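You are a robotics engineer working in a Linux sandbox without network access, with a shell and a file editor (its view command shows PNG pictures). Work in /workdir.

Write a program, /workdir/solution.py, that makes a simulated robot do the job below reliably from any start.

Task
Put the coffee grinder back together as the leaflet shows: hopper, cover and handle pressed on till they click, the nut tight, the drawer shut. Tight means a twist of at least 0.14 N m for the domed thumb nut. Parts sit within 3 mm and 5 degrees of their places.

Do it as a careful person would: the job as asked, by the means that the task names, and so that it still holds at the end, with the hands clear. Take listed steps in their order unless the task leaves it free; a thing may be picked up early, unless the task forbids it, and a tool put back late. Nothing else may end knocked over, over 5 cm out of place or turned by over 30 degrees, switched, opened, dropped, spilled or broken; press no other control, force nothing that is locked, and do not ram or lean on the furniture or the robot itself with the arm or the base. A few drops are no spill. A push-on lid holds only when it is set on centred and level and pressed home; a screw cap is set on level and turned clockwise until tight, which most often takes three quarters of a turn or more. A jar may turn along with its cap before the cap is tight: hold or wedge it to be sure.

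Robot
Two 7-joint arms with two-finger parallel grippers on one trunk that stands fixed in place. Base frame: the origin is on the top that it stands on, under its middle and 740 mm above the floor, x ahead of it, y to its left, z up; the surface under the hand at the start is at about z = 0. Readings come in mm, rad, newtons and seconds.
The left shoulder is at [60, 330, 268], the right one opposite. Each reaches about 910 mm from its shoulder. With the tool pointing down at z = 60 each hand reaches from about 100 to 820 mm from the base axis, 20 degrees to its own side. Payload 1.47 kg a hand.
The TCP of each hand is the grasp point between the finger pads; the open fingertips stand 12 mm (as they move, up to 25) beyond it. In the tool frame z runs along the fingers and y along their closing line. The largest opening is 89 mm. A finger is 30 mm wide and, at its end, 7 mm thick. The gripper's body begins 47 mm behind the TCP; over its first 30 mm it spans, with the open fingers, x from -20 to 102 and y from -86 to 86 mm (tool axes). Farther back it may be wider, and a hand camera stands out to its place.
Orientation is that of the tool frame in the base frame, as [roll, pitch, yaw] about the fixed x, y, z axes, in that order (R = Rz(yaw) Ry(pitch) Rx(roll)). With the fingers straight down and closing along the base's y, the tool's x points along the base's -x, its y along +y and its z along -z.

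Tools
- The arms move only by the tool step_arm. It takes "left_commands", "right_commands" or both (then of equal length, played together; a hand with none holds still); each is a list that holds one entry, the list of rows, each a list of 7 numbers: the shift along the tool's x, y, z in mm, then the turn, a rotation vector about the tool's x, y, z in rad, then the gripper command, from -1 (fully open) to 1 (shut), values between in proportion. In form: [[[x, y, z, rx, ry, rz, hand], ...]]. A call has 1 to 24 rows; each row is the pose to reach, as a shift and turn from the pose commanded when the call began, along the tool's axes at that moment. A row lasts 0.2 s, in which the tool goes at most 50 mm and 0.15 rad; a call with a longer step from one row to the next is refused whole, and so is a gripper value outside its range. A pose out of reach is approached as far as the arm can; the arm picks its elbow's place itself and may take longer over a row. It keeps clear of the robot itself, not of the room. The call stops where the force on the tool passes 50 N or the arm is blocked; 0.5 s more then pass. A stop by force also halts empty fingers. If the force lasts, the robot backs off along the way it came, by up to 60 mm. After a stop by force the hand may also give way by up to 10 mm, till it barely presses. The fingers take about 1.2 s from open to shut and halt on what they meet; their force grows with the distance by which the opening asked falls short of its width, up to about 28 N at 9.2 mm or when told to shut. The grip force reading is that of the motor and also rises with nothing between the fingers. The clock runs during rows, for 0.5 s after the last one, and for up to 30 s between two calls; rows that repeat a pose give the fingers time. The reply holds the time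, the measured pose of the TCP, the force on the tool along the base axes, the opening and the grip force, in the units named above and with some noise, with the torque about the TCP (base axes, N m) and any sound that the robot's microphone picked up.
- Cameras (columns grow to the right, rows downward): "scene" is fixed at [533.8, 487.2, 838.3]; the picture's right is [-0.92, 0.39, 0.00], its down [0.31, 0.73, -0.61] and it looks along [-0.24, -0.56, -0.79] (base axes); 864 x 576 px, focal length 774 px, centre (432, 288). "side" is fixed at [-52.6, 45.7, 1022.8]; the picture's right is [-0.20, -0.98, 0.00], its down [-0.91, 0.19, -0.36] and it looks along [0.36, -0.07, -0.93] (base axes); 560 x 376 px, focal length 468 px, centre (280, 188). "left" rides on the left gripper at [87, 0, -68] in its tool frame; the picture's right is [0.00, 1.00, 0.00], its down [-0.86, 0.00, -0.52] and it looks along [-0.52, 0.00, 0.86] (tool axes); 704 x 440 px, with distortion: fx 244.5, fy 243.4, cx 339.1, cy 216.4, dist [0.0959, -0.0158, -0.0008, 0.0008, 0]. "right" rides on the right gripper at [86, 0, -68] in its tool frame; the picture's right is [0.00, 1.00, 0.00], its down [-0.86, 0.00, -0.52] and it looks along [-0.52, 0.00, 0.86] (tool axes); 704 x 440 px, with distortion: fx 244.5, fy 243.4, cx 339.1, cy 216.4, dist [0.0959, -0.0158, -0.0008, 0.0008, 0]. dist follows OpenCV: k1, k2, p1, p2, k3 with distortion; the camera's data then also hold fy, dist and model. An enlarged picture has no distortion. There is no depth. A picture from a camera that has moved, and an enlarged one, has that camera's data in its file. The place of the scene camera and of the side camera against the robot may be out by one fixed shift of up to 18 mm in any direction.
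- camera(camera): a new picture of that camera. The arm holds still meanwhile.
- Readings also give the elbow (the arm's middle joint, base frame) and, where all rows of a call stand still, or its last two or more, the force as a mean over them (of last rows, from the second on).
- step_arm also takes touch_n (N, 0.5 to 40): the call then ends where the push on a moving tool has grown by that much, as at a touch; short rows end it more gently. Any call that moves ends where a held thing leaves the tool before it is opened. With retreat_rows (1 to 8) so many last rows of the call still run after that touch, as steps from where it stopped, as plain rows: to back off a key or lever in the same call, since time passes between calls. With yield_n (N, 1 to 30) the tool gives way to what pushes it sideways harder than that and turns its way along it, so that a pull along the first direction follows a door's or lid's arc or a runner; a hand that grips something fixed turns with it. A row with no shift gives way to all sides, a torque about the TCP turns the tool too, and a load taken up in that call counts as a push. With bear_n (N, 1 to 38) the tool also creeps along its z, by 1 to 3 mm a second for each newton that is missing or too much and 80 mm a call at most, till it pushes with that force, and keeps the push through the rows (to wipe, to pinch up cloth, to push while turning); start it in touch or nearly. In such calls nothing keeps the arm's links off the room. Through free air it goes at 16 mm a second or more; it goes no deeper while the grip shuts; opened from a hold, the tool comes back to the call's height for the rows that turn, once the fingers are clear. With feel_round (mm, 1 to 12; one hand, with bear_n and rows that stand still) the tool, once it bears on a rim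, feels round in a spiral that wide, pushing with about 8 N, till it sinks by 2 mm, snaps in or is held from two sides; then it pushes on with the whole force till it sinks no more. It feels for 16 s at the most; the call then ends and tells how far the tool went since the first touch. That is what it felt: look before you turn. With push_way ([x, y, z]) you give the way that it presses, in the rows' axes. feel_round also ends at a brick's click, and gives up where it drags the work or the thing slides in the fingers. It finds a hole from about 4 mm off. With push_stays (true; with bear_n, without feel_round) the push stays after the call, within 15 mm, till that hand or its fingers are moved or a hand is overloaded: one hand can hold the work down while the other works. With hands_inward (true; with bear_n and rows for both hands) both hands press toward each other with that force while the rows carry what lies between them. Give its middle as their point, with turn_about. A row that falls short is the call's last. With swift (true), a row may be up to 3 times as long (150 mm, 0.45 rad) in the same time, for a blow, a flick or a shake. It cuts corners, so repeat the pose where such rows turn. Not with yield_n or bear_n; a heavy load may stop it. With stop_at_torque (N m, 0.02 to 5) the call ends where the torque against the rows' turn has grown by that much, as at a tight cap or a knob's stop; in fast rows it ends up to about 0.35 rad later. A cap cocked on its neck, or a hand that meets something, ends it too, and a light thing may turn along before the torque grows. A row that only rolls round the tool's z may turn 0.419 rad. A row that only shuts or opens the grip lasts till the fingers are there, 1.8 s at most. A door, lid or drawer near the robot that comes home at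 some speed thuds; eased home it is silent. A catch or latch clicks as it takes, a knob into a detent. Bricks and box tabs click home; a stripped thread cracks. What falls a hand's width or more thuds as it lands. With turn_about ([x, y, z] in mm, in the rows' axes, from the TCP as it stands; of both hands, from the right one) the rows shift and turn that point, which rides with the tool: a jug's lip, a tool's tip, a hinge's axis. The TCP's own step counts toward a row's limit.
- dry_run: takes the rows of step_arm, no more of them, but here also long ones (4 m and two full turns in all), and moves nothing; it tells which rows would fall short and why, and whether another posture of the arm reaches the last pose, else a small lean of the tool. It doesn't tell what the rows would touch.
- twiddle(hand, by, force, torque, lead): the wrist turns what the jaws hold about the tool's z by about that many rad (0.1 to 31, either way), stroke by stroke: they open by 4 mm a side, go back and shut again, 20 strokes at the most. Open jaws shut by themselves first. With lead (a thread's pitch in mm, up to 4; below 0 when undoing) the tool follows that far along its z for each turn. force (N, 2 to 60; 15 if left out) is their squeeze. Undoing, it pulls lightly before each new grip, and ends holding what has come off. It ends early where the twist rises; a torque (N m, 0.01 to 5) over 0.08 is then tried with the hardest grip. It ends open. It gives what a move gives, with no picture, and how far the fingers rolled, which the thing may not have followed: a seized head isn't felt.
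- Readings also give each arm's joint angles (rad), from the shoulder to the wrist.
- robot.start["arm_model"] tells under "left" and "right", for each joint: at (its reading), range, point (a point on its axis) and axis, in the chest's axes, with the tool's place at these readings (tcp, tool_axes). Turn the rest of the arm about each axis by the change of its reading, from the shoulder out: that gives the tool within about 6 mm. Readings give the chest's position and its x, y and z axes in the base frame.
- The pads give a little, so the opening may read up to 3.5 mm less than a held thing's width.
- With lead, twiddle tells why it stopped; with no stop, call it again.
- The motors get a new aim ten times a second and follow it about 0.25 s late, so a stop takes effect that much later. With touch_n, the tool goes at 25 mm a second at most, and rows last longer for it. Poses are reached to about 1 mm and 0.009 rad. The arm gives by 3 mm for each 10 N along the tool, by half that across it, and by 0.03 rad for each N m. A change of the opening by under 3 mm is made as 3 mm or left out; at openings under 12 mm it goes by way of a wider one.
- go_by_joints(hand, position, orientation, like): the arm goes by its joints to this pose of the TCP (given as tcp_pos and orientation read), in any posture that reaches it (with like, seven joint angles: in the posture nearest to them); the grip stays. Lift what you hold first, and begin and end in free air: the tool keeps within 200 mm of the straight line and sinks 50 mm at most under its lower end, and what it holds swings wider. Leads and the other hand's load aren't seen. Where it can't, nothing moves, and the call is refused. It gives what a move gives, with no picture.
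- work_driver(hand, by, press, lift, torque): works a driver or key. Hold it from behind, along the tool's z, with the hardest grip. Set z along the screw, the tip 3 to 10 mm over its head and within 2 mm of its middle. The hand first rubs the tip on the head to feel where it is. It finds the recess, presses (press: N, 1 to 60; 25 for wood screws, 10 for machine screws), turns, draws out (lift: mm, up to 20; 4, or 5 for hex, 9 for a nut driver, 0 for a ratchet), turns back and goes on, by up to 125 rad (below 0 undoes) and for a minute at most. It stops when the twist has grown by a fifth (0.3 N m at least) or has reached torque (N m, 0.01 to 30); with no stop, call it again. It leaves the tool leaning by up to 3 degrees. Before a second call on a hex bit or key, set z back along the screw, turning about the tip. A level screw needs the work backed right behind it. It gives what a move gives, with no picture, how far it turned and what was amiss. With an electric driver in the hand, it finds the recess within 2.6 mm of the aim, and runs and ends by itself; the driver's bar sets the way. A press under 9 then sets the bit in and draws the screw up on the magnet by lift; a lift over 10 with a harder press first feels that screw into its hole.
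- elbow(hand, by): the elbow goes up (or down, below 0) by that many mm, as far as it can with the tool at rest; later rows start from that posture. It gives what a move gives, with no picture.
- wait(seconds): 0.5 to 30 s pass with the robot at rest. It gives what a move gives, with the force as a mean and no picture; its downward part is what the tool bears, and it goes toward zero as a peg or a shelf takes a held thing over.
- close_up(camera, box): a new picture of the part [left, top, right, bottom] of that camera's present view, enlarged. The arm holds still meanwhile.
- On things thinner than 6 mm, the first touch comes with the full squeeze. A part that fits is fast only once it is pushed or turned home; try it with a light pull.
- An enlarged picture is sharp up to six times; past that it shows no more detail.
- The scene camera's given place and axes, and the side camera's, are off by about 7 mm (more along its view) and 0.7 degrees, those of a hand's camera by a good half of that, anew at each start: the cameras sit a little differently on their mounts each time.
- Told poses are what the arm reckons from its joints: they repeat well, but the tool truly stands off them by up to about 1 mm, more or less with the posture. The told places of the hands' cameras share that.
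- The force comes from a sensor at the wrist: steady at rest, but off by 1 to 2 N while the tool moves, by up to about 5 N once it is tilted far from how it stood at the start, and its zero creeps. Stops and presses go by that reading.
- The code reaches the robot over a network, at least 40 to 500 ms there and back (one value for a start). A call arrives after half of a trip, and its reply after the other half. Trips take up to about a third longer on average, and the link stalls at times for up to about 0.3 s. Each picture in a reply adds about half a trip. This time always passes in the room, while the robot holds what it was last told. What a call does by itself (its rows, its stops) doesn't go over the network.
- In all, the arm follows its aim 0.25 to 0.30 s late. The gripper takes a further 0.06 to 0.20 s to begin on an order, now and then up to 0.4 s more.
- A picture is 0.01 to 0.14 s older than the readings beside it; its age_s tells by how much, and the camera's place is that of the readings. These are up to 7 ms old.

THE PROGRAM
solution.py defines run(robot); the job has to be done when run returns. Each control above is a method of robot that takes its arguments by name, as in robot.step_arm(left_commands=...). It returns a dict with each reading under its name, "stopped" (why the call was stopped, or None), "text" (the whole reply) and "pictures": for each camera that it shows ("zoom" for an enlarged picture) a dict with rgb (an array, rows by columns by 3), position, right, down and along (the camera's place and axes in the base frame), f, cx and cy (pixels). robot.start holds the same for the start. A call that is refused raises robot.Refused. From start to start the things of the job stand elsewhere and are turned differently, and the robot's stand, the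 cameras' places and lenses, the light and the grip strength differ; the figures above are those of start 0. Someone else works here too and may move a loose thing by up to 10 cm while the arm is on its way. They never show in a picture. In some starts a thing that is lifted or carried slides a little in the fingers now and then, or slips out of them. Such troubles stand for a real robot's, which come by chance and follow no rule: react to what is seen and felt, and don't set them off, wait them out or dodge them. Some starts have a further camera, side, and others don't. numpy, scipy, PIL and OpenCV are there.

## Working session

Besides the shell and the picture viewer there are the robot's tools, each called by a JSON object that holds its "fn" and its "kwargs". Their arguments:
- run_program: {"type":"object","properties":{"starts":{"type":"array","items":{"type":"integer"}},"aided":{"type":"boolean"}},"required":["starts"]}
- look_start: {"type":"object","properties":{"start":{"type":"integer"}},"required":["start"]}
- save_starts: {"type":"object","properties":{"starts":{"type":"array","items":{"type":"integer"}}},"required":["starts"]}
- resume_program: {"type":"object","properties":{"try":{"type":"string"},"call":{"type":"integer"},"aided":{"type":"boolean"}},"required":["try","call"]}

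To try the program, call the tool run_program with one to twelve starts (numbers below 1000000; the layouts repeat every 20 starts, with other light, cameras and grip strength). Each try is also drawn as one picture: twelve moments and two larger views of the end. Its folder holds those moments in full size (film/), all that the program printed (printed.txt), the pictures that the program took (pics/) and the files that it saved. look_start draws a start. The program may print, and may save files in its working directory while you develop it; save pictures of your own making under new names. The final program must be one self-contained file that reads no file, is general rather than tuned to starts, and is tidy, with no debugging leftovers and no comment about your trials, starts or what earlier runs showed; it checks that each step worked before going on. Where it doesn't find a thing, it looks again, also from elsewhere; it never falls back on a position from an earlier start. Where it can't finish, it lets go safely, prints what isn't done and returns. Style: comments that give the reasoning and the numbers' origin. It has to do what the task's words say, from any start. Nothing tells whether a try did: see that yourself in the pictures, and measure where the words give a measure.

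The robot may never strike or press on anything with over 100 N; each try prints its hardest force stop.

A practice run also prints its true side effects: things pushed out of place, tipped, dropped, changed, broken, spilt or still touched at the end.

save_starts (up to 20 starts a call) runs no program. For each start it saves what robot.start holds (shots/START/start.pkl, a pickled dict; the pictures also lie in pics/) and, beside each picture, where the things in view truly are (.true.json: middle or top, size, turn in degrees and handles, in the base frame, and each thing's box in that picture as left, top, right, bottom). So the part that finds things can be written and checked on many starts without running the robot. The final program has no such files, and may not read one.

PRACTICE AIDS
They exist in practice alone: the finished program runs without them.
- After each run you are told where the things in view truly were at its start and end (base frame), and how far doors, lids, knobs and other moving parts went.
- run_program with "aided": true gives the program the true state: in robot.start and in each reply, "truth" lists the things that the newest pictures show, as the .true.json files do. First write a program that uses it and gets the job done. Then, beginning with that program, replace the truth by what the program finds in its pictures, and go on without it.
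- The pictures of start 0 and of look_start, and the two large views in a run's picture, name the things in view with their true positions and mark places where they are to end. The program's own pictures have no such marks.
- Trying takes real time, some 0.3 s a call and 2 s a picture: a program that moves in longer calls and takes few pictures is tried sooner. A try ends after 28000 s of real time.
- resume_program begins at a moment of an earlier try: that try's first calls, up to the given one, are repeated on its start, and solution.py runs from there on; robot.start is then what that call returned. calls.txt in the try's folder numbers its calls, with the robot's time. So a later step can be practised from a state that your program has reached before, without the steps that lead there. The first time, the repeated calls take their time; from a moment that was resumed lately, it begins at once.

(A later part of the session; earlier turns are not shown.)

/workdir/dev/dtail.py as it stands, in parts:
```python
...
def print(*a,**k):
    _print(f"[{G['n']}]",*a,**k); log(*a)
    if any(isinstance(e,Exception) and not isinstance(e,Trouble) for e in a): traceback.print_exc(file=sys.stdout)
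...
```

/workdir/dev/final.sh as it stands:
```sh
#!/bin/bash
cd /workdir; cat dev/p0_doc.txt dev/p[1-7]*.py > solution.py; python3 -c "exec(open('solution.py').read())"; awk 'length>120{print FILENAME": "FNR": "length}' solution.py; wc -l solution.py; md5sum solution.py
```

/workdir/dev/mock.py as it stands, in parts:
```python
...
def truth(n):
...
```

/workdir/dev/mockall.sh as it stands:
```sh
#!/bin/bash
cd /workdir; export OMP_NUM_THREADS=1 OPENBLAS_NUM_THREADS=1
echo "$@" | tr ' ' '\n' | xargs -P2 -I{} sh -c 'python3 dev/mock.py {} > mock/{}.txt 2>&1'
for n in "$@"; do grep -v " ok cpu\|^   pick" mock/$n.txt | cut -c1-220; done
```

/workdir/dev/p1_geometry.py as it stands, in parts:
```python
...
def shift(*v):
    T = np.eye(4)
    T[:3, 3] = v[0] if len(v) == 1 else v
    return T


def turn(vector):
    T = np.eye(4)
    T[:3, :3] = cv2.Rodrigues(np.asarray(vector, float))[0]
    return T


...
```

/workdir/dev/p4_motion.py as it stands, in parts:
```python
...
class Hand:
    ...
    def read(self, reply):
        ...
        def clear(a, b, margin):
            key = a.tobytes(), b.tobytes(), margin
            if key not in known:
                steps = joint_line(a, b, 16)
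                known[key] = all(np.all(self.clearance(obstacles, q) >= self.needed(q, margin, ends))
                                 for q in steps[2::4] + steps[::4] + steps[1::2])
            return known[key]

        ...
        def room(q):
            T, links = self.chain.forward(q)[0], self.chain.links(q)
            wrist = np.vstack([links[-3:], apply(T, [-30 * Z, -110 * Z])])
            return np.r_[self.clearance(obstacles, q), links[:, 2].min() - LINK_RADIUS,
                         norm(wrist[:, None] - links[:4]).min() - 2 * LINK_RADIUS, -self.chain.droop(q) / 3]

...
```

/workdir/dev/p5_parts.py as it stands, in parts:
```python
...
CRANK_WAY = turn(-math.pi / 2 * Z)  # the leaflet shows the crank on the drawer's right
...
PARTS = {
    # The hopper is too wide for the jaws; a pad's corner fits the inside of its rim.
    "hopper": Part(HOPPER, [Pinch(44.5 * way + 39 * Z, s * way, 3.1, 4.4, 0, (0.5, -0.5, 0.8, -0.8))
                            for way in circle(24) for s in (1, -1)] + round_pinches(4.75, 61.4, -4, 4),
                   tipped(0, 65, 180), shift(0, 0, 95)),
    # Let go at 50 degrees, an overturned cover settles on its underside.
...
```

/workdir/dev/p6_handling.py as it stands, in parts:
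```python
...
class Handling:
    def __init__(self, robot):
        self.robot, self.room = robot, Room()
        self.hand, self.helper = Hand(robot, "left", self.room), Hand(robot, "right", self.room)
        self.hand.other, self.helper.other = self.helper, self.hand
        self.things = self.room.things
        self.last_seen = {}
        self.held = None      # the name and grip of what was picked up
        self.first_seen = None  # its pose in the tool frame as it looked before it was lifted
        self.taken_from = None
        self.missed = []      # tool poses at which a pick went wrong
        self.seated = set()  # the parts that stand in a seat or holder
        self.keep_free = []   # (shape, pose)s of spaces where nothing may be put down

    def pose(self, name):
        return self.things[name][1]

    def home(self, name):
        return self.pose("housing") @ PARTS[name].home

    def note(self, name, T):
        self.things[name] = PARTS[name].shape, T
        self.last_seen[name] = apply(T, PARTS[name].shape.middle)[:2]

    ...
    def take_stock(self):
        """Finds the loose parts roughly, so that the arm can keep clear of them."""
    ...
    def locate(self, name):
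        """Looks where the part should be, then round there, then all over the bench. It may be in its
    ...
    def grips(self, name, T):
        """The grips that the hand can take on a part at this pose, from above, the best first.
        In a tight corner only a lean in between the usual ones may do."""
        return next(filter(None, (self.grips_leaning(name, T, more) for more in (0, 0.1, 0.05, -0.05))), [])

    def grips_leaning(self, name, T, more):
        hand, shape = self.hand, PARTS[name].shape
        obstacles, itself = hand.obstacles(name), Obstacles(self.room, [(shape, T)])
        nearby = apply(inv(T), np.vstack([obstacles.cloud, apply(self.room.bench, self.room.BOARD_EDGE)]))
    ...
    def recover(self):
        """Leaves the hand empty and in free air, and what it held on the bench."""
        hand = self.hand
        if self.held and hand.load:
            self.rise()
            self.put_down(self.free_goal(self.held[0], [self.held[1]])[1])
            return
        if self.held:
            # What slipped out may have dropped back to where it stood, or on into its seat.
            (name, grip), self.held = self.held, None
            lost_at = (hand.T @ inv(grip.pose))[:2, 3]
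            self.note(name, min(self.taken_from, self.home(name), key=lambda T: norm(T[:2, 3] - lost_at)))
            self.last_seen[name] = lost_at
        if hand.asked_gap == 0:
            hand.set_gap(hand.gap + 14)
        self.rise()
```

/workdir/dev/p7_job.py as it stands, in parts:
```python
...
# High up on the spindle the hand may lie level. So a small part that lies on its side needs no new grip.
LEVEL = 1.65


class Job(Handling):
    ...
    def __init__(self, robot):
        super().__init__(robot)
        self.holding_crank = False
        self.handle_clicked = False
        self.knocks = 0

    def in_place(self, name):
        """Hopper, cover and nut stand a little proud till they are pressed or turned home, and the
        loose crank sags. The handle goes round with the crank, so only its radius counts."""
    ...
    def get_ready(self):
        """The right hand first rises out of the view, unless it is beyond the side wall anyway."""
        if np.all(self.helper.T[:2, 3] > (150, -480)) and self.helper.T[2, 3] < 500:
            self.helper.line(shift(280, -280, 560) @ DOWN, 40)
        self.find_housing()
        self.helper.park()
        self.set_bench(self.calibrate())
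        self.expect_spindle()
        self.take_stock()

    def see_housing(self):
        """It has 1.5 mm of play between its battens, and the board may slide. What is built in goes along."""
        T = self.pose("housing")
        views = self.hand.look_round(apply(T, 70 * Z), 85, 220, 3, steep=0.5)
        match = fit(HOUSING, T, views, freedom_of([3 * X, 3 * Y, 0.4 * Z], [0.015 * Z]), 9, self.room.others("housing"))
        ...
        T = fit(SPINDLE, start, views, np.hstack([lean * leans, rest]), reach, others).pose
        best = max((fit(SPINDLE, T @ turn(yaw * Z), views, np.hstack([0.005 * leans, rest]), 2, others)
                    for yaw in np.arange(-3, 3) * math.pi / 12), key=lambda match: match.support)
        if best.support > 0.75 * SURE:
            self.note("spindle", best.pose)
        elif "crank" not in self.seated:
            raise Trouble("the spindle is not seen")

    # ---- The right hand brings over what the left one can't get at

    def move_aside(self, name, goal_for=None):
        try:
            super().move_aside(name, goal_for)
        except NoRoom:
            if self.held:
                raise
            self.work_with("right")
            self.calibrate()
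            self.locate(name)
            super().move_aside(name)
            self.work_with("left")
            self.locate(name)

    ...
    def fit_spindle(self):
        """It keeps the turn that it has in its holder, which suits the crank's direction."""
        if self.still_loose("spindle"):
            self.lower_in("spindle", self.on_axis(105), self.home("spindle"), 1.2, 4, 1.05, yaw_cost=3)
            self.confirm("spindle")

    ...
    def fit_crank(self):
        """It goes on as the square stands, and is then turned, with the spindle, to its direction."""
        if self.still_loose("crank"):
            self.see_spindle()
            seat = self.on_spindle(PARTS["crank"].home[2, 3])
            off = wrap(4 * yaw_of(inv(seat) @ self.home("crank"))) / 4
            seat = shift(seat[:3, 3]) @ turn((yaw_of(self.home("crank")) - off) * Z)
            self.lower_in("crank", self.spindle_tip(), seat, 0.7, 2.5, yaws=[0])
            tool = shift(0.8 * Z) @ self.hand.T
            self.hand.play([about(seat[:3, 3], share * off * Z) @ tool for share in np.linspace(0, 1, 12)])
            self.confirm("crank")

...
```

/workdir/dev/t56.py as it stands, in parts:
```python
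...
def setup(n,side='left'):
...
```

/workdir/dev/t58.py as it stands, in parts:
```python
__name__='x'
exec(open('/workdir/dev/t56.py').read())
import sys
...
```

```bash
cd /workdir; mkdir -p dev/v1; cp dev/p[1-7]*.py dev/v1/; python3 - <<'EOF'
def sub(f,old,new):
    s=open(f).read(); assert s.count(old)==1,(f,old,s.count(old)); open(f,'w').write(s.replace(old,new))
h='dev/p6_handling.py'; j='dev/p7_job.py'
sub(h,'''        In a tight corner only a lean in between the usual ones may do."""
        return next(filter(None, (self.grips_leaning(name, T, more) for more in (0, 0.1, 0.05, -0.05))), [])

    def grips_leaning(self, name, T, more):
        hand, shape = self.hand, PARTS[name].shape
''','''        In a tight corner only a lean or a turn in between the usual ones may do."""
        for yaw in (0, -0.09, 0.09) if PARTS[name].round else (0,):
            for more in (0, 0.1, 0.05, -0.05):
                found = self.grips_leaning(name, T @ turn(yaw * Z), more)
                for grip in found:
                    grip.pose = turn(yaw * Z) @ grip.pose
                if found:
                    return found
        return []

    def grips_leaning(self, name, T, more):
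        hand, shape = self.hand, PARTS[name].shape
''')
sub(h,'''        self.taken_from = None
''','''        self.taken_from = None
        self.dropped = None   # the name of a part that slipped out and has not been seen since
''')
sub(h,'''            self.last_seen[name] = lost_at
''','''            self.last_seen[name], self.dropped = lost_at, name
''')
sub(j,'''LEVEL = 1.65
''','''LEVEL = 1.65
ORDER = "drawer", "ring", "spindle", "hopper", "cover", "collar", "washer", "crank", "nut", "handle"
''')
sub(j,'''        self.knocks = 0

''','''        self.knocks = 0
        self.brought_out = set()

''')
sub(j,'''    # ---- The right hand brings over what the left one can't get at

''','''    # ---- Parts that are hard to get at

    def bring_out(self):
        """The arm has to reach over the grinder for what lies on its right. A part that the growing
        grinder would bar is moved to a free place while there still is room. That is tried only once."""
        for name in ORDER[ORDER.index("collar"):]:
            if name in self.things and name not in self.seated | self.brought_out and self.barred(name):
                self.locate(name)
                if self.barred(name):
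                    self.brought_out.add(name)
                    self.move_aside(name)

    def barred(self, name):
        """Whether the parts that go on before it would leave one grip at most, where now there are more."""
        now = dict(self.things)
        self.things.update({other: (PARTS[other].shape, self.home(other)) for other in ORDER[:ORDER.index(name)]})
        then = len(self.grips(name, self.pose(name)))
        self.things.clear()
        self.things.update(now)
        return then < 2 and then < len(self.grips(name, self.pose(name)))

''')
sub(j,'''    def move_aside(self, name, goal_for=None):
        try:''','''    def move_aside(self, name, goal_for=None):
        """The right hand brings over what the left one can't get at."""
        try:''')
sub(j,'''which suits the crank's direction."""
''','''which suits the crank's direction."""
        self.bring_out()
''')
sub(j,'''with the spindle, to its direction."""
''','''with the spindle, to its direction."""
        self.bring_out()
''')
sub(j,'''                    self.take_stock()
                step()
''','''                    self.take_stock()
                if self.dropped:
                    self.locate(self.dropped)
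                    self.dropped = None
                step()
''')
EOF
cat > dev/t59.py <<'EOF'
__name__='x'
exec(open('/workdir/dev/t56.py').read())
import sys
for n in map(int,sys.argv[1:]):
    job=setup(n); P=truth(n); P['spindle']=job.room.bench@shift(55,-125,0)@CRANK_WAY
    for k in PARTS:
        if k in P and k not in('drawer','ring'): job.note(k,P[k])
    out=''; t=time.time()
    for name in ORDER[5:]:
        if name not in P: continue
        now=dict(job.things)
        job.things.update({other: (PARTS[other].shape, job.home(other)) for other in ORDER[:ORDER.index(name)]})
        then=len(job.grips(name,job.pose(name))); job.things.clear(); job.things.update(now)
        out+=f' {name} {len(job.grips(name,job.pose(name))):3d}->{then:<3d}{"*" if job.barred(name) else " "}'
    print(f'{n:2d}',job.pose('housing')[:2,3],out,f'{time.time()-t:.0f}s',flush=True)
EOF
export OMP_NUM_THREADS=1; (python3 dev/t59.py 0 1 2 3 4 5 6 7 8 9 > /tmp/m7.txt 2>&1) & (python3 dev/t59.py 10 11 12 13 14 15 16 17 18 19 > /tmp/m1.txt 2>&1) ; wait; cat /tmp/m7.txt /tmp/m1.txt
```

```text
 0 [420. -55.]  collar  42->78   washer  54->57   crank  27->27   nut  49->44   handle 111->109  27s
 1 [ 370. -105.]  collar  16->47   washer  22->25   crank   7->11   nut   7->3    handle  83->88   15s
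 2 [420. -55.]  collar  42->78   washer  61->65   crank   8->8    nut  36->31   handle 133->137  28s
 3 [420. -55.]  collar  42->77   washer  16->17   crank  47->49   nut  31->22   handle  47->47   20s
 4 [ 420. -155.]  collar   3->9    washer  14->8    crank   1->0  * nut  11->4    handle  97->107  16s
 5 [420. -55.]  collar  39->75   washer  45->43   crank  58->58   nut  33->24   handle  34->44   19s
 6 [ 370. -105.]  collar  17->48   washer  50->51   crank   5->2    nut  27->20   handle  46->51   24s
 7 [420. -55.]  collar  41->77   washer  14->33   crank  39->39   nut   3->0  * handle  44->48   20s
 8 [420. -55.]  collar  42->78   washer  61->65   crank  10->10   nut  29->8    handle 124->120  28s
 9 [ 370. -105.]  collar  17->48   washer  49->50   crank  25->30   nut  23->12   handle  52->51   21s
10 [420. -55.]  collar  42->78   washer  61->65   crank  12->12   nut   7->2    handle  71->71   21s
11 [420. -55.]  collar  41->75   washer  59->63   crank  36->34   nut  22->10   handle  40->34   28s
12 [370. -55.]  collar  49->90   washer  68->69   crank  55->53   nut  11->4    handle  34->37   30s
13 [ 370. -105.]  collar  16->45   washer  48->49   crank  20->18   nut  27->20   handle  29->29   26s
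14 [420. -55.]  collar  40->74   washer  59->63   crank  36->34   nut  58->45   handle 106->106  29s
15 [420. -55.]  collar  41->76   washer  61->65   crank  21->20   nut   8->0  * handle  62->67   27s
16 [ 420. -105.]  collar   8->24   washer  26->22   crank  24->22   nut  20->11   handle  54->41   24s
17 [420. -55.]  collar  40->77   washer  20->19   crank  20->30   nut  10->0  * handle  54->54   21s
18 [420. -55.]  collar  42->78   washer  61->65   crank  36->34   nut  22->12   handle  70->90   19s
19 [420. -55.]  collar  42->78   washer  34->35   crank  13->17   nut  23->12   handle 125->121  16s
```

```bash
cd /workdir; python3 - <<'EOF'
def sub(f,old,new):
    s=open(f).read(); assert s.count(old)==1,(f,old,s.count(old)); open(f,'w').write(s.replace(old,new))
sub('dev/p7_job.py','''                self.locate(name)
                if self.barred(name):
                    self.brought_out.add(name)
                    self.move_aside(name)
''','''                self.brought_out.add(name)
                self.locate(name)
                if self.barred(name):
                    self.move_aside(name)
''')
EOF
timeout 570 dev/mockall.sh 4 7 15 17 >/dev/null; for n in 4 7 15 17; do grep -v "random route\|rows beyond" mock/$n.txt | sed -n '1p;/burr ring ok/,$p' | grep -v "pick hopper\|pick cover\|pick spindle\|pick collar\|pick washer" | cut -c1-200; done
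```

```text
=== layout 4 [ 420. -155.] missing set() right [336.5, -317.6, 371.0]
 burr ring ok cpu 8 calls 22
   pick crank left lean 0.70 cost 11.7 gap 22 w 5.8
   put down [141.45 -67.13   0.  ] yaw 60.00 tilt 0.00
 spindle ok cpu 13 calls 50
 hopper ok cpu 5 calls 43
 cover ok cpu 9 calls 57
 collar ok cpu 4 calls 34
 washer ok cpu 5 calls 33
   pick crank left lean 0.40 cost 6.1 gap 36 w 20.2
 crank ok cpu 7 calls 35
   pick nut left lean 0.20 cost 4.4 gap 38 w 21.6
 nut ok cpu 12 calls 68
   pick handle left lean 0.00 cost 0.6 gap 45 w 29
 handle ok cpu 13 calls 55
 last check ok cpu 0 calls 1
=== layout 7 [420. -55.] missing set() right [314.8, -339.2, 334.0]
 burr ring ok cpu 9 calls 22
   pick nut left lean 0.40 cost 4.2 gap 38 w 21.6
   put down [280.     5.04  10.  ] yaw 90.00 tilt 0.00
 spindle ok cpu 19 calls 48
 hopper ok cpu 6 calls 43
 cover ok cpu 9 calls 58
 collar ok cpu 5 calls 30
 washer ok cpu 4 calls 36
   pick crank left lean 0.60 cost 7.5 gap 36 w 20.2
 crank ok cpu 6 calls 31
   pick nut left lean 0.00 cost 0.9 gap 38 w 21.6
 nut ok cpu 9 calls 63
   pick handle left lean 0.20 cost 1.6 gap 45 w 29
 handle ok cpu 12 calls 48
 last check ok cpu 0 calls 2
=== layout 15 [420. -55.] missing set() right [197.8, -589.3, 342.8]
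 burr ring ok cpu 7 calls 23
   pick nut left lean 0.40 cost 2.9 gap 38 w 21.6
   put down [279.98  25.03  10.  ] yaw 120.00 tilt 0.00
 spindle ok cpu 24 calls 51
 hopper ok cpu 6 calls 42
 cover ok cpu 9 calls 58
 collar ok cpu 6 calls 30
 washer ok cpu 5 calls 35
   pick crank left lean 0.20 cost 2.4 gap 36 w 20.2
 crank ok cpu 8 calls 41
   pick nut left lean 0.00 cost 0.8 gap 38 w 21.6
 nut ok cpu 9 calls 63
   pick handle left lean 0.20 cost 1.3 gap 45 w 29
 handle ok cpu 14 calls 47
 last check ok cpu 0 calls 2
=== layout 17 [420. -55.] missing set() right [414.2, -337.4, 303.5]
 burr ring ok cpu 6 calls 24
   pick nut left lean 0.40 cost 3.0 gap 38 w 21.6
   put down [260.03  64.98  10.  ] yaw -30.00 tilt 0.00
 spindle ok cpu 22 calls 49
 hopper ok cpu 5 calls 40
 cover ok cpu 9 calls 62
 collar ok cpu 5 calls 33
 washer ok cpu 4 calls 35
   pick crank left lean 0.00 cost 2.7 gap 36 w 20.2
 crank ok cpu 6 calls 36
   pick nut left lean 0.00 cost 0.7 gap 38 w 21.6
 nut ok cpu 8 calls 63
   pick handle left lean 0.20 cost 1.3 gap 45 w 29
 handle ok cpu 14 calls 47
 last check ok cpu 0 calls 2
```

```bash
cd /workdir; python3 - <<'EOF'
def sub(f,old,new):
    s=open(f).read(); assert s.count(old)==1,(f,old,s.count(old)); open(f,'w').write(s.replace(old,new))
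sub('dev/p7_job.py','''        return then < 2 and then < len(self.grips(name, self.pose(name)))
''','''        return then < 2 and then < sum(not grip.makeshift for grip in self.grips(name, self.pose(name)))
''')
sub('dev/p7_job.py','''would leave one grip at most, where now there are more."""''','''would leave one grip at most, and now there are more good ones."""''')
EOF
python3 dev/t59.py 4 7; dev/final.sh; python3 dev/lint.py; cp solution.py dev/final_v2.py
```

```text
 4 [ 420. -155.]  collar   3->9    washer  14->8    crank   1->0    nut  11->4    handle  97->107  17s
 7 [420. -55.]  collar  41->77   washer  14->33   crank  39->39   nut   3->0  * handle  44->48   18s
2335 solution.py
f15e5c37f6e27098a7b23bbd6ab794d3  solution.py
unused def run
undefined set()
```

{"fn": "run_program", "kwargs": {"starts": [127,115,117,112,113,114]}}

```text
start 127: the program ran to its end; ended at 2463 s after 1231 calls; force stops 0; side effects: none; picture: runs/066_start127/film.png
truly, at the start (base frame, mm): grounds drawer middle [243.0, -288.0, 29.0], turned 134.0 degrees; burr ring middle [279.0, -48.0, 26.0], turned 119.0 degrees; burr spindle middle [475.0, -180.0, 86.0], turned -90.0 degrees; knurled collar middle [475.0, -250.0, 20.0], turned -90.0 degrees; fibre washer middle [439.0, -258.0, 12.0], turned -91.0 degrees; grinder crank middle [389.0, -271.0, 24.0], turned -112.0 degrees; bean hopper middle [516.0, 180.0, 27.0], turned -87.0 degrees; hopper cover middle [297.0, 112.0, 29.0], turned 81.0 degrees; domed thumb nut middle [502.0, -309.0, 10.0], turned -59.0 degrees; crank handle middle [248.0, 229.0, 17.0], turned -38.0 degrees; grinder housing middle [420.0, -55.0, 58.0], turned -90.0 degrees; blue hand towel middle [208.0, -487.0,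 585.0], its own corners [[335.0, -486.0, 433.0], [99.0, -477.0, 444.0], [72.0, -491.0, 455.0], [343.0, -495.0, 461.0]], 6% lying open; coffee grinder work board middle [365.0, -55.0, 21.0], turned -90.0 degrees; coffee grinder leaflet middle [630.0, -220.0, 133.0], turned -90.0 degrees
truly, at the end (base frame, mm): grounds drawer middle [404.0, -56.0, 39.0], turned -90.0 degrees; burr ring middle [422.0, -55.0, 99.0], turned -139.0 degrees; burr spindle middle [422.0, -55.0, 139.0], turned -105.0 degrees; knurled collar middle [422.0, -55.0, 182.0], turned -136.0 degrees; fibre washer middle [422.0, -56.0, 189.0], turned -50.0 degrees; grinder crank middle [422.0, -93.0, 202.0], turned -90.0 degrees; bean hopper middle [421.0, -55.0, 127.0], turned -100.0 degrees; hopper cover middle [421.0, -55.0, 160.0], turned 66.0 degrees; domed thumb nut middle [422.0, -56.0, 214.0], turned 98.0 degrees; crank handle middle [421.0, -132.0, 215.0], turned -45.0 degrees; blue hand towel middle [208.0, -487.0, 585.0], its own corners [[335.0, -486.0, 433.0], [99.0, -477.0, 444.0], [72.0, -491.0, 455.0], [343.0, -495.0, 461.0]], 6% lying open; grinder housing middle [421.0, -55.0, 58.0], turned -90.0 degrees; coffee grinder work board middle [365.0, -55.0, 21.0], turned -90.0 degrees
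Done: finding the grinder
Trying again: it slipped out of the fingers
Done: drawer
Done: burr ring
Trying again: the nut is no longer where it was
Done: spindle
Done: hopper
Done: cover
Done: collar
Done: washer
Trying again: the crank does not sit in its place
Trying again: the crank does not go in
Trying again: it slipped out of the fingers
Done: crank
Done: nut
Done: handle
Done: last check

start 115: the program ran to its end; ended at 1706 s after 935 calls; force stops 0; side effects: none; picture: runs/066_start115/film.png
truly, at the start (base frame, mm): grounds drawer middle [253.0, -246.0, 29.0], turned 107.0 degrees; burr ring middle [298.0, -11.0, 26.0], turned 0.0 degrees; burr spindle middle [475.0, -180.0, 86.0], turned -90.0 degrees; knurled collar middle [475.0, -250.0, 20.0], turned -90.0 degrees; fibre washer middle [415.0, -250.0, 20.0], turned -90.0 degrees; grinder crank middle [390.0, -203.0, 26.0], turned -113.0 degrees; bean hopper middle [464.0, 174.0, 32.0], turned 26.0 degrees; hopper cover middle [343.0, 115.0, 29.0], turned -90.0 degrees; domed thumb nut middle [477.0, -312.0, 10.0], turned -23.0 degrees; crank handle middle [278.0, 203.0, 17.0], turned 34.0 degrees; coffee grinder leaflet middle [630.0, -220.0, 133.0], turned -90.0 degrees; grinder housing middle [420.0, -55.0, 58.0], turned -90.0 degrees; coffee grinder work board middle [365.0, -55.0, 21.0], turned -90.0 degrees
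truly, at the end (base frame, mm): grounds drawer middle [404.0, -57.0, 39.0], turned -90.0 degrees; burr ring middle [421.0, -56.0, 99.0], turned 136.0 degrees; burr spindle middle [421.0, -56.0, 139.0], turned -105.0 degrees; knurled collar middle [421.0, -56.0, 182.0], turned -44.0 degrees; fibre washer middle [421.0, -56.0, 189.0], turned -146.0 degrees; grinder crank middle [420.0, -94.0, 202.0], turned -90.0 degrees; bean hopper middle [421.0, -56.0, 127.0], turned -32.0 degrees; hopper cover middle [421.0, -56.0, 160.0], turned -104.0 degrees; domed thumb nut middle [420.0, -57.0, 214.0], turned -136.0 degrees; crank handle middle [420.0, -133.0, 215.0], turned 37.0 degrees; grinder housing middle [421.0, -56.0, 58.0], turned -90.0 degrees; coffee grinder work board middle [365.0, -55.0, 21.0], turned -90.0 degrees
Done: finding the grinder
Done: drawer
Done: burr ring
Done: spindle
Done: hopper
Done: cover
Done: collar
Done: washer
Done: crank
Done: nut
Trying again: the handle is no longer where it was
Done: handle
Done: last check

start 117: the program ran to its end; ended at 1595 s after 856 calls; force stops 0; side effects: none; picture: runs/066_start117/film.png
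truly, at the start (base frame, mm): grounds drawer middle [252.0, -94.0, 29.0], turned 165.0 degrees; burr ring middle [372.0, 226.0, 16.0], turned 150.0 degrees; burr spindle middle [475.0, -180.0, 86.0], turned -90.0 degrees; knurled collar middle [475.0, -250.0, 20.0], turned -90.0 degrees; fibre washer middle [415.0, -250.0, 20.0], turned -90.0 degrees; grinder crank middle [393.0, -271.0, 22.0], turned -180.0 degrees; bean hopper middle [519.0, 176.0, 27.0], turned -17.0 degrees; hopper cover middle [367.0, 72.0, 29.0], turned 94.0 degrees; domed thumb nut middle [487.0, -314.0, 10.0], turned 94.0 degrees; crank handle middle [282.0, 234.0, 17.0], turned -90.0 degrees; grinder housing middle [420.0, -55.0, 58.0], turned -90.0 degrees; coffee grinder leaflet middle [637.0, -176.0, 133.0], turned -89.0 degrees; coffee grinder work board middle [365.0, -55.0, 21.0], turned -90.0 degrees
truly, at the end (base frame, mm): grounds drawer middle [404.0, -57.0, 39.0], turned -90.0 degrees; burr ring middle [421.0, -56.0, 99.0], turned 0.0 degrees; burr spindle middle [421.0, -56.0, 139.0], turned -105.0 degrees; knurled collar middle [421.0, -57.0, 182.0], turned -135.0 degrees; fibre washer middle [421.0, -57.0, 189.0], turned -90.0 degrees; grinder crank middle [421.0, -94.0, 202.0], turned -90.0 degrees; bean hopper middle [421.0, -56.0, 127.0], turned -17.0 degrees; hopper cover middle [421.0, -56.0, 160.0], turned -26.0 degrees; domed thumb nut middle [421.0, -57.0, 214.0], turned 38.0 degrees; crank handle middle [421.0, -133.0, 215.0], turned -89.0 degrees; grinder housing middle [421.0, -56.0, 58.0], turned -90.0 degrees; coffee grinder work board middle [365.0, -55.0, 21.0], turned -90.0 degrees
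Done: finding the grinder
Done: drawer
Done: burr ring
Done: spindle
Done: hopper
Done: cover
Done: collar
Done: washer
Done: crank
Done: nut
Done: handle
Done: last check

start 112: the program ran to its end; ended at 1843 s after 973 calls; force stops 0; side effects: none; picture: runs/066_start112/film.png
truly, at the start (base frame, mm): grounds drawer middle [183.0, -63.0, 29.0], turned 160.0 degrees; burr ring middle [186.0, 92.0, 26.0], turned 40.0 degrees; burr spindle middle [425.0, -180.0, 86.0], turned -90.0 degrees; knurled collar middle [425.0, -250.0, 20.0], turned -90.0 degrees; fibre washer middle [365.0, -250.0, 20.0], turned -90.0 degrees; grinder crank middle [325.0, -284.0, 22.0], turned -30.0 degrees; bean hopper middle [407.0, 204.0, 27.0], turned -105.0 degrees; hopper cover middle [293.0, 115.0, 29.0], turned -90.0 degrees; domed thumb nut middle [363.0, -160.0, 20.0], turned -25.0 degrees; crank handle middle [211.0, 178.0, 27.0], turned 82.0 degrees; blue hand towel middle [158.0, -487.0, 585.0], its own corners [[285.0, -486.0, 433.0], [48.0, -479.0, 444.0], [23.0, -489.0, 456.0], [293.0, -496.0, 461.0]], 6% lying open; grinder housing middle [370.0, -55.0, 58.0], turned -90.0 degrees; coffee grinder leaflet middle [580.0, -220.0, 133.0], turned -90.0 degrees; coffee grinder work board middle [315.0, -55.0, 21.0], turned -90.0 degrees
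truly, at the end (base frame, mm): grounds drawer middle [354.0, -54.0, 39.0], turned -90.0 degrees; burr ring middle [372.0, -55.0, 99.0], turned 54.0 degrees; burr spindle middle [372.0, -55.0, 139.0], turned -105.0 degrees; knurled collar middle [372.0, -55.0, 182.0], turned -45.0 degrees; fibre washer middle [371.0, -55.0, 189.0], turned -75.0 degrees; grinder crank middle [372.0, -93.0, 202.0], turned -90.0 degrees; bean hopper middle [371.0, -55.0, 127.0], turned -135.0 degrees; hopper cover middle [371.0, -55.0, 160.0], turned -90.0 degrees; domed thumb nut middle [372.0, -56.0, 214.0], turned -136.0 degrees; crank handle middle [371.0, -132.0, 215.0], turned 111.0 degrees; grinder housing middle [371.0, -55.0, 58.0], turned -90.0 degrees; blue hand towel middle [158.0, -487.0, 585.0], its own corners [[285.0, -486.0, 433.0], [48.0, -478.0, 444.0], [23.0, -489.0, 456.0], [293.0, -496.0, 461.0]], 6% lying open; coffee grinder work board middle [315.0, -55.0, 21.0], turned -90.0 degrees
Done: finding the grinder
Done: drawer
Done: burr ring
Done: spindle
Done: hopper
Done: cover
Done: collar
Done: washer
Done: crank
Trying again: the fingers missed the nut
Done: nut
Done: handle
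Done: last check

start 113: the program ran to its end; ended at 2144 s after 1133 calls; force stops 0; side effects: none; picture: runs/066_start113/film.png
truly, at the start (base frame, mm): grounds drawer middle [200.0, -278.0, 29.0], turned -34.0 degrees; burr ring middle [249.0, 189.0, 16.0], turned 4.0 degrees; burr spindle middle [425.0, -230.0, 86.0], turned -90.0 degrees; knurled collar middle [425.0, -300.0, 20.0], turned -90.0 degrees; fibre washer middle [365.0, -300.0, 20.0], turned -90.0 degrees; grinder crank middle [323.0, -260.0, 30.0], turned -90.0 degrees; bean hopper middle [413.0, 118.0, 32.0], turned 113.0 degrees; hopper cover middle [181.0, -48.0, 29.0], turned -116.0 degrees; domed thumb nut middle [370.0, -230.0, 20.0], turned -90.0 degrees; crank handle middle [186.0, 160.0, 17.0], turned -74.0 degrees; grinder housing middle [370.0, -105.0, 58.0], turned -90.0 degrees; coffee grinder work board middle [315.0, -105.0, 21.0], turned -90.0 degrees; coffee grinder leaflet middle [584.0, -269.0, 133.0], turned -92.0 degrees
truly, at the end (base frame, mm): grounds drawer middle [354.0, -106.0, 39.0], turned -90.0 degrees; burr ring middle [372.0, -105.0, 99.0], turned -27.0 degrees; burr spindle middle [372.0, -106.0, 139.0], turned -106.0 degrees; knurled collar middle [372.0, -106.0, 182.0], turned -75.0 degrees; fibre washer middle [372.0, -106.0, 189.0], turned -17.0 degrees; grinder crank middle [371.0, -143.0, 202.0], turned -91.0 degrees; bean hopper middle [371.0, -106.0, 127.0], turned 164.0 degrees; hopper cover middle [371.0, -106.0, 160.0], turned -102.0 degrees; domed thumb nut middle [372.0, -106.0, 214.0], turned 37.0 degrees; crank handle middle [371.0, -182.0, 215.0], turned -3.0 degrees; grinder housing middle [371.0, -106.0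, 58.0], turned -90.0 degrees; coffee grinder work board middle [315.0, -105.0, 21.0], turned -90.0 degrees
Done: finding the grinder
Done: drawer
Done: burr ring
Done: spindle
Trying again: it slipped out of the fingers
Done: hopper
Done: cover
Done: collar
Done: washer
Done: crank
Trying again: the fingers missed the nut
Trying again: it slipped out of the fingers
Trying again: it slipped out of the fingers
Done: nut
Done: handle
Done: last check

start 114: the program ran to its end; ended at 2008 s after 931 calls; force stops 0; side effects: none; picture: runs/066_start114/film.png
truly, at the start (base frame, mm): grounds drawer middle [265.0, -170.0, 29.0], turned -36.0 degrees; burr ring middle [233.0, 165.0, 26.0], turned 30.0 degrees; burr spindle middle [475.0, -180.0, 86.0], turned -90.0 degrees; knurled collar middle [475.0, -250.0, 20.0], turned -90.0 degrees; fibre washer middle [415.0, -250.0, 20.0], turned -90.0 degrees; grinder crank middle [373.0, -210.0, 30.0], turned -90.0 degrees; bean hopper middle [495.0, 211.0, 26.0], turned 55.0 degrees; hopper cover middle [294.0, 54.0, 29.0], turned 172.0 degrees; domed thumb nut middle [388.0, -330.0, 10.0], turned -139.0 degrees; crank handle middle [281.0, -55.0, 27.0], turned 31.0 degrees; grinder housing middle [420.0, -55.0, 58.0], turned -90.0 degrees; coffee grinder work board middle [365.0, -55.0, 21.0], turned -90.0 degrees; coffee grinder leaflet middle [630.0, -223.0, 133.0], turned -89.0 degrees
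truly, at the end (base frame, mm): grounds drawer middle [404.0, -56.0, 39.0], turned -90.0 degrees; burr ring middle [421.0, -56.0, 99.0], turned 60.0 degrees; burr spindle middle [421.0, -56.0, 139.0], turned -105.0 degrees; knurled collar middle [421.0, -56.0, 182.0], turned -45.0 degrees; fibre washer middle [422.0, -56.0, 189.0], turned -153.0 degrees; grinder crank middle [422.0, -94.0, 202.0], turned -90.0 degrees; bean hopper middle [421.0, -56.0, 127.0], turned 41.0 degrees; hopper cover middle [421.0, -56.0, 160.0], turned -143.0 degrees; domed thumb nut middle [422.0, -57.0, 214.0], turned 14.0 degrees; crank handle middle [422.0, -133.0, 215.0], turned 29.0 degrees; grinder housing middle [421.0, -56.0, 58.0], turned -90.0 degrees; coffee grinder work board middle [365.0, -55.0, 21.0], turned -90.0 degrees
Done: finding the grinder
Done: drawer
Done: burr ring
Done: spindle
Done: hopper
Done: cover
Done: collar
Done: washer
Done: crank
Done: nut
Done: handle
Done: last check
```

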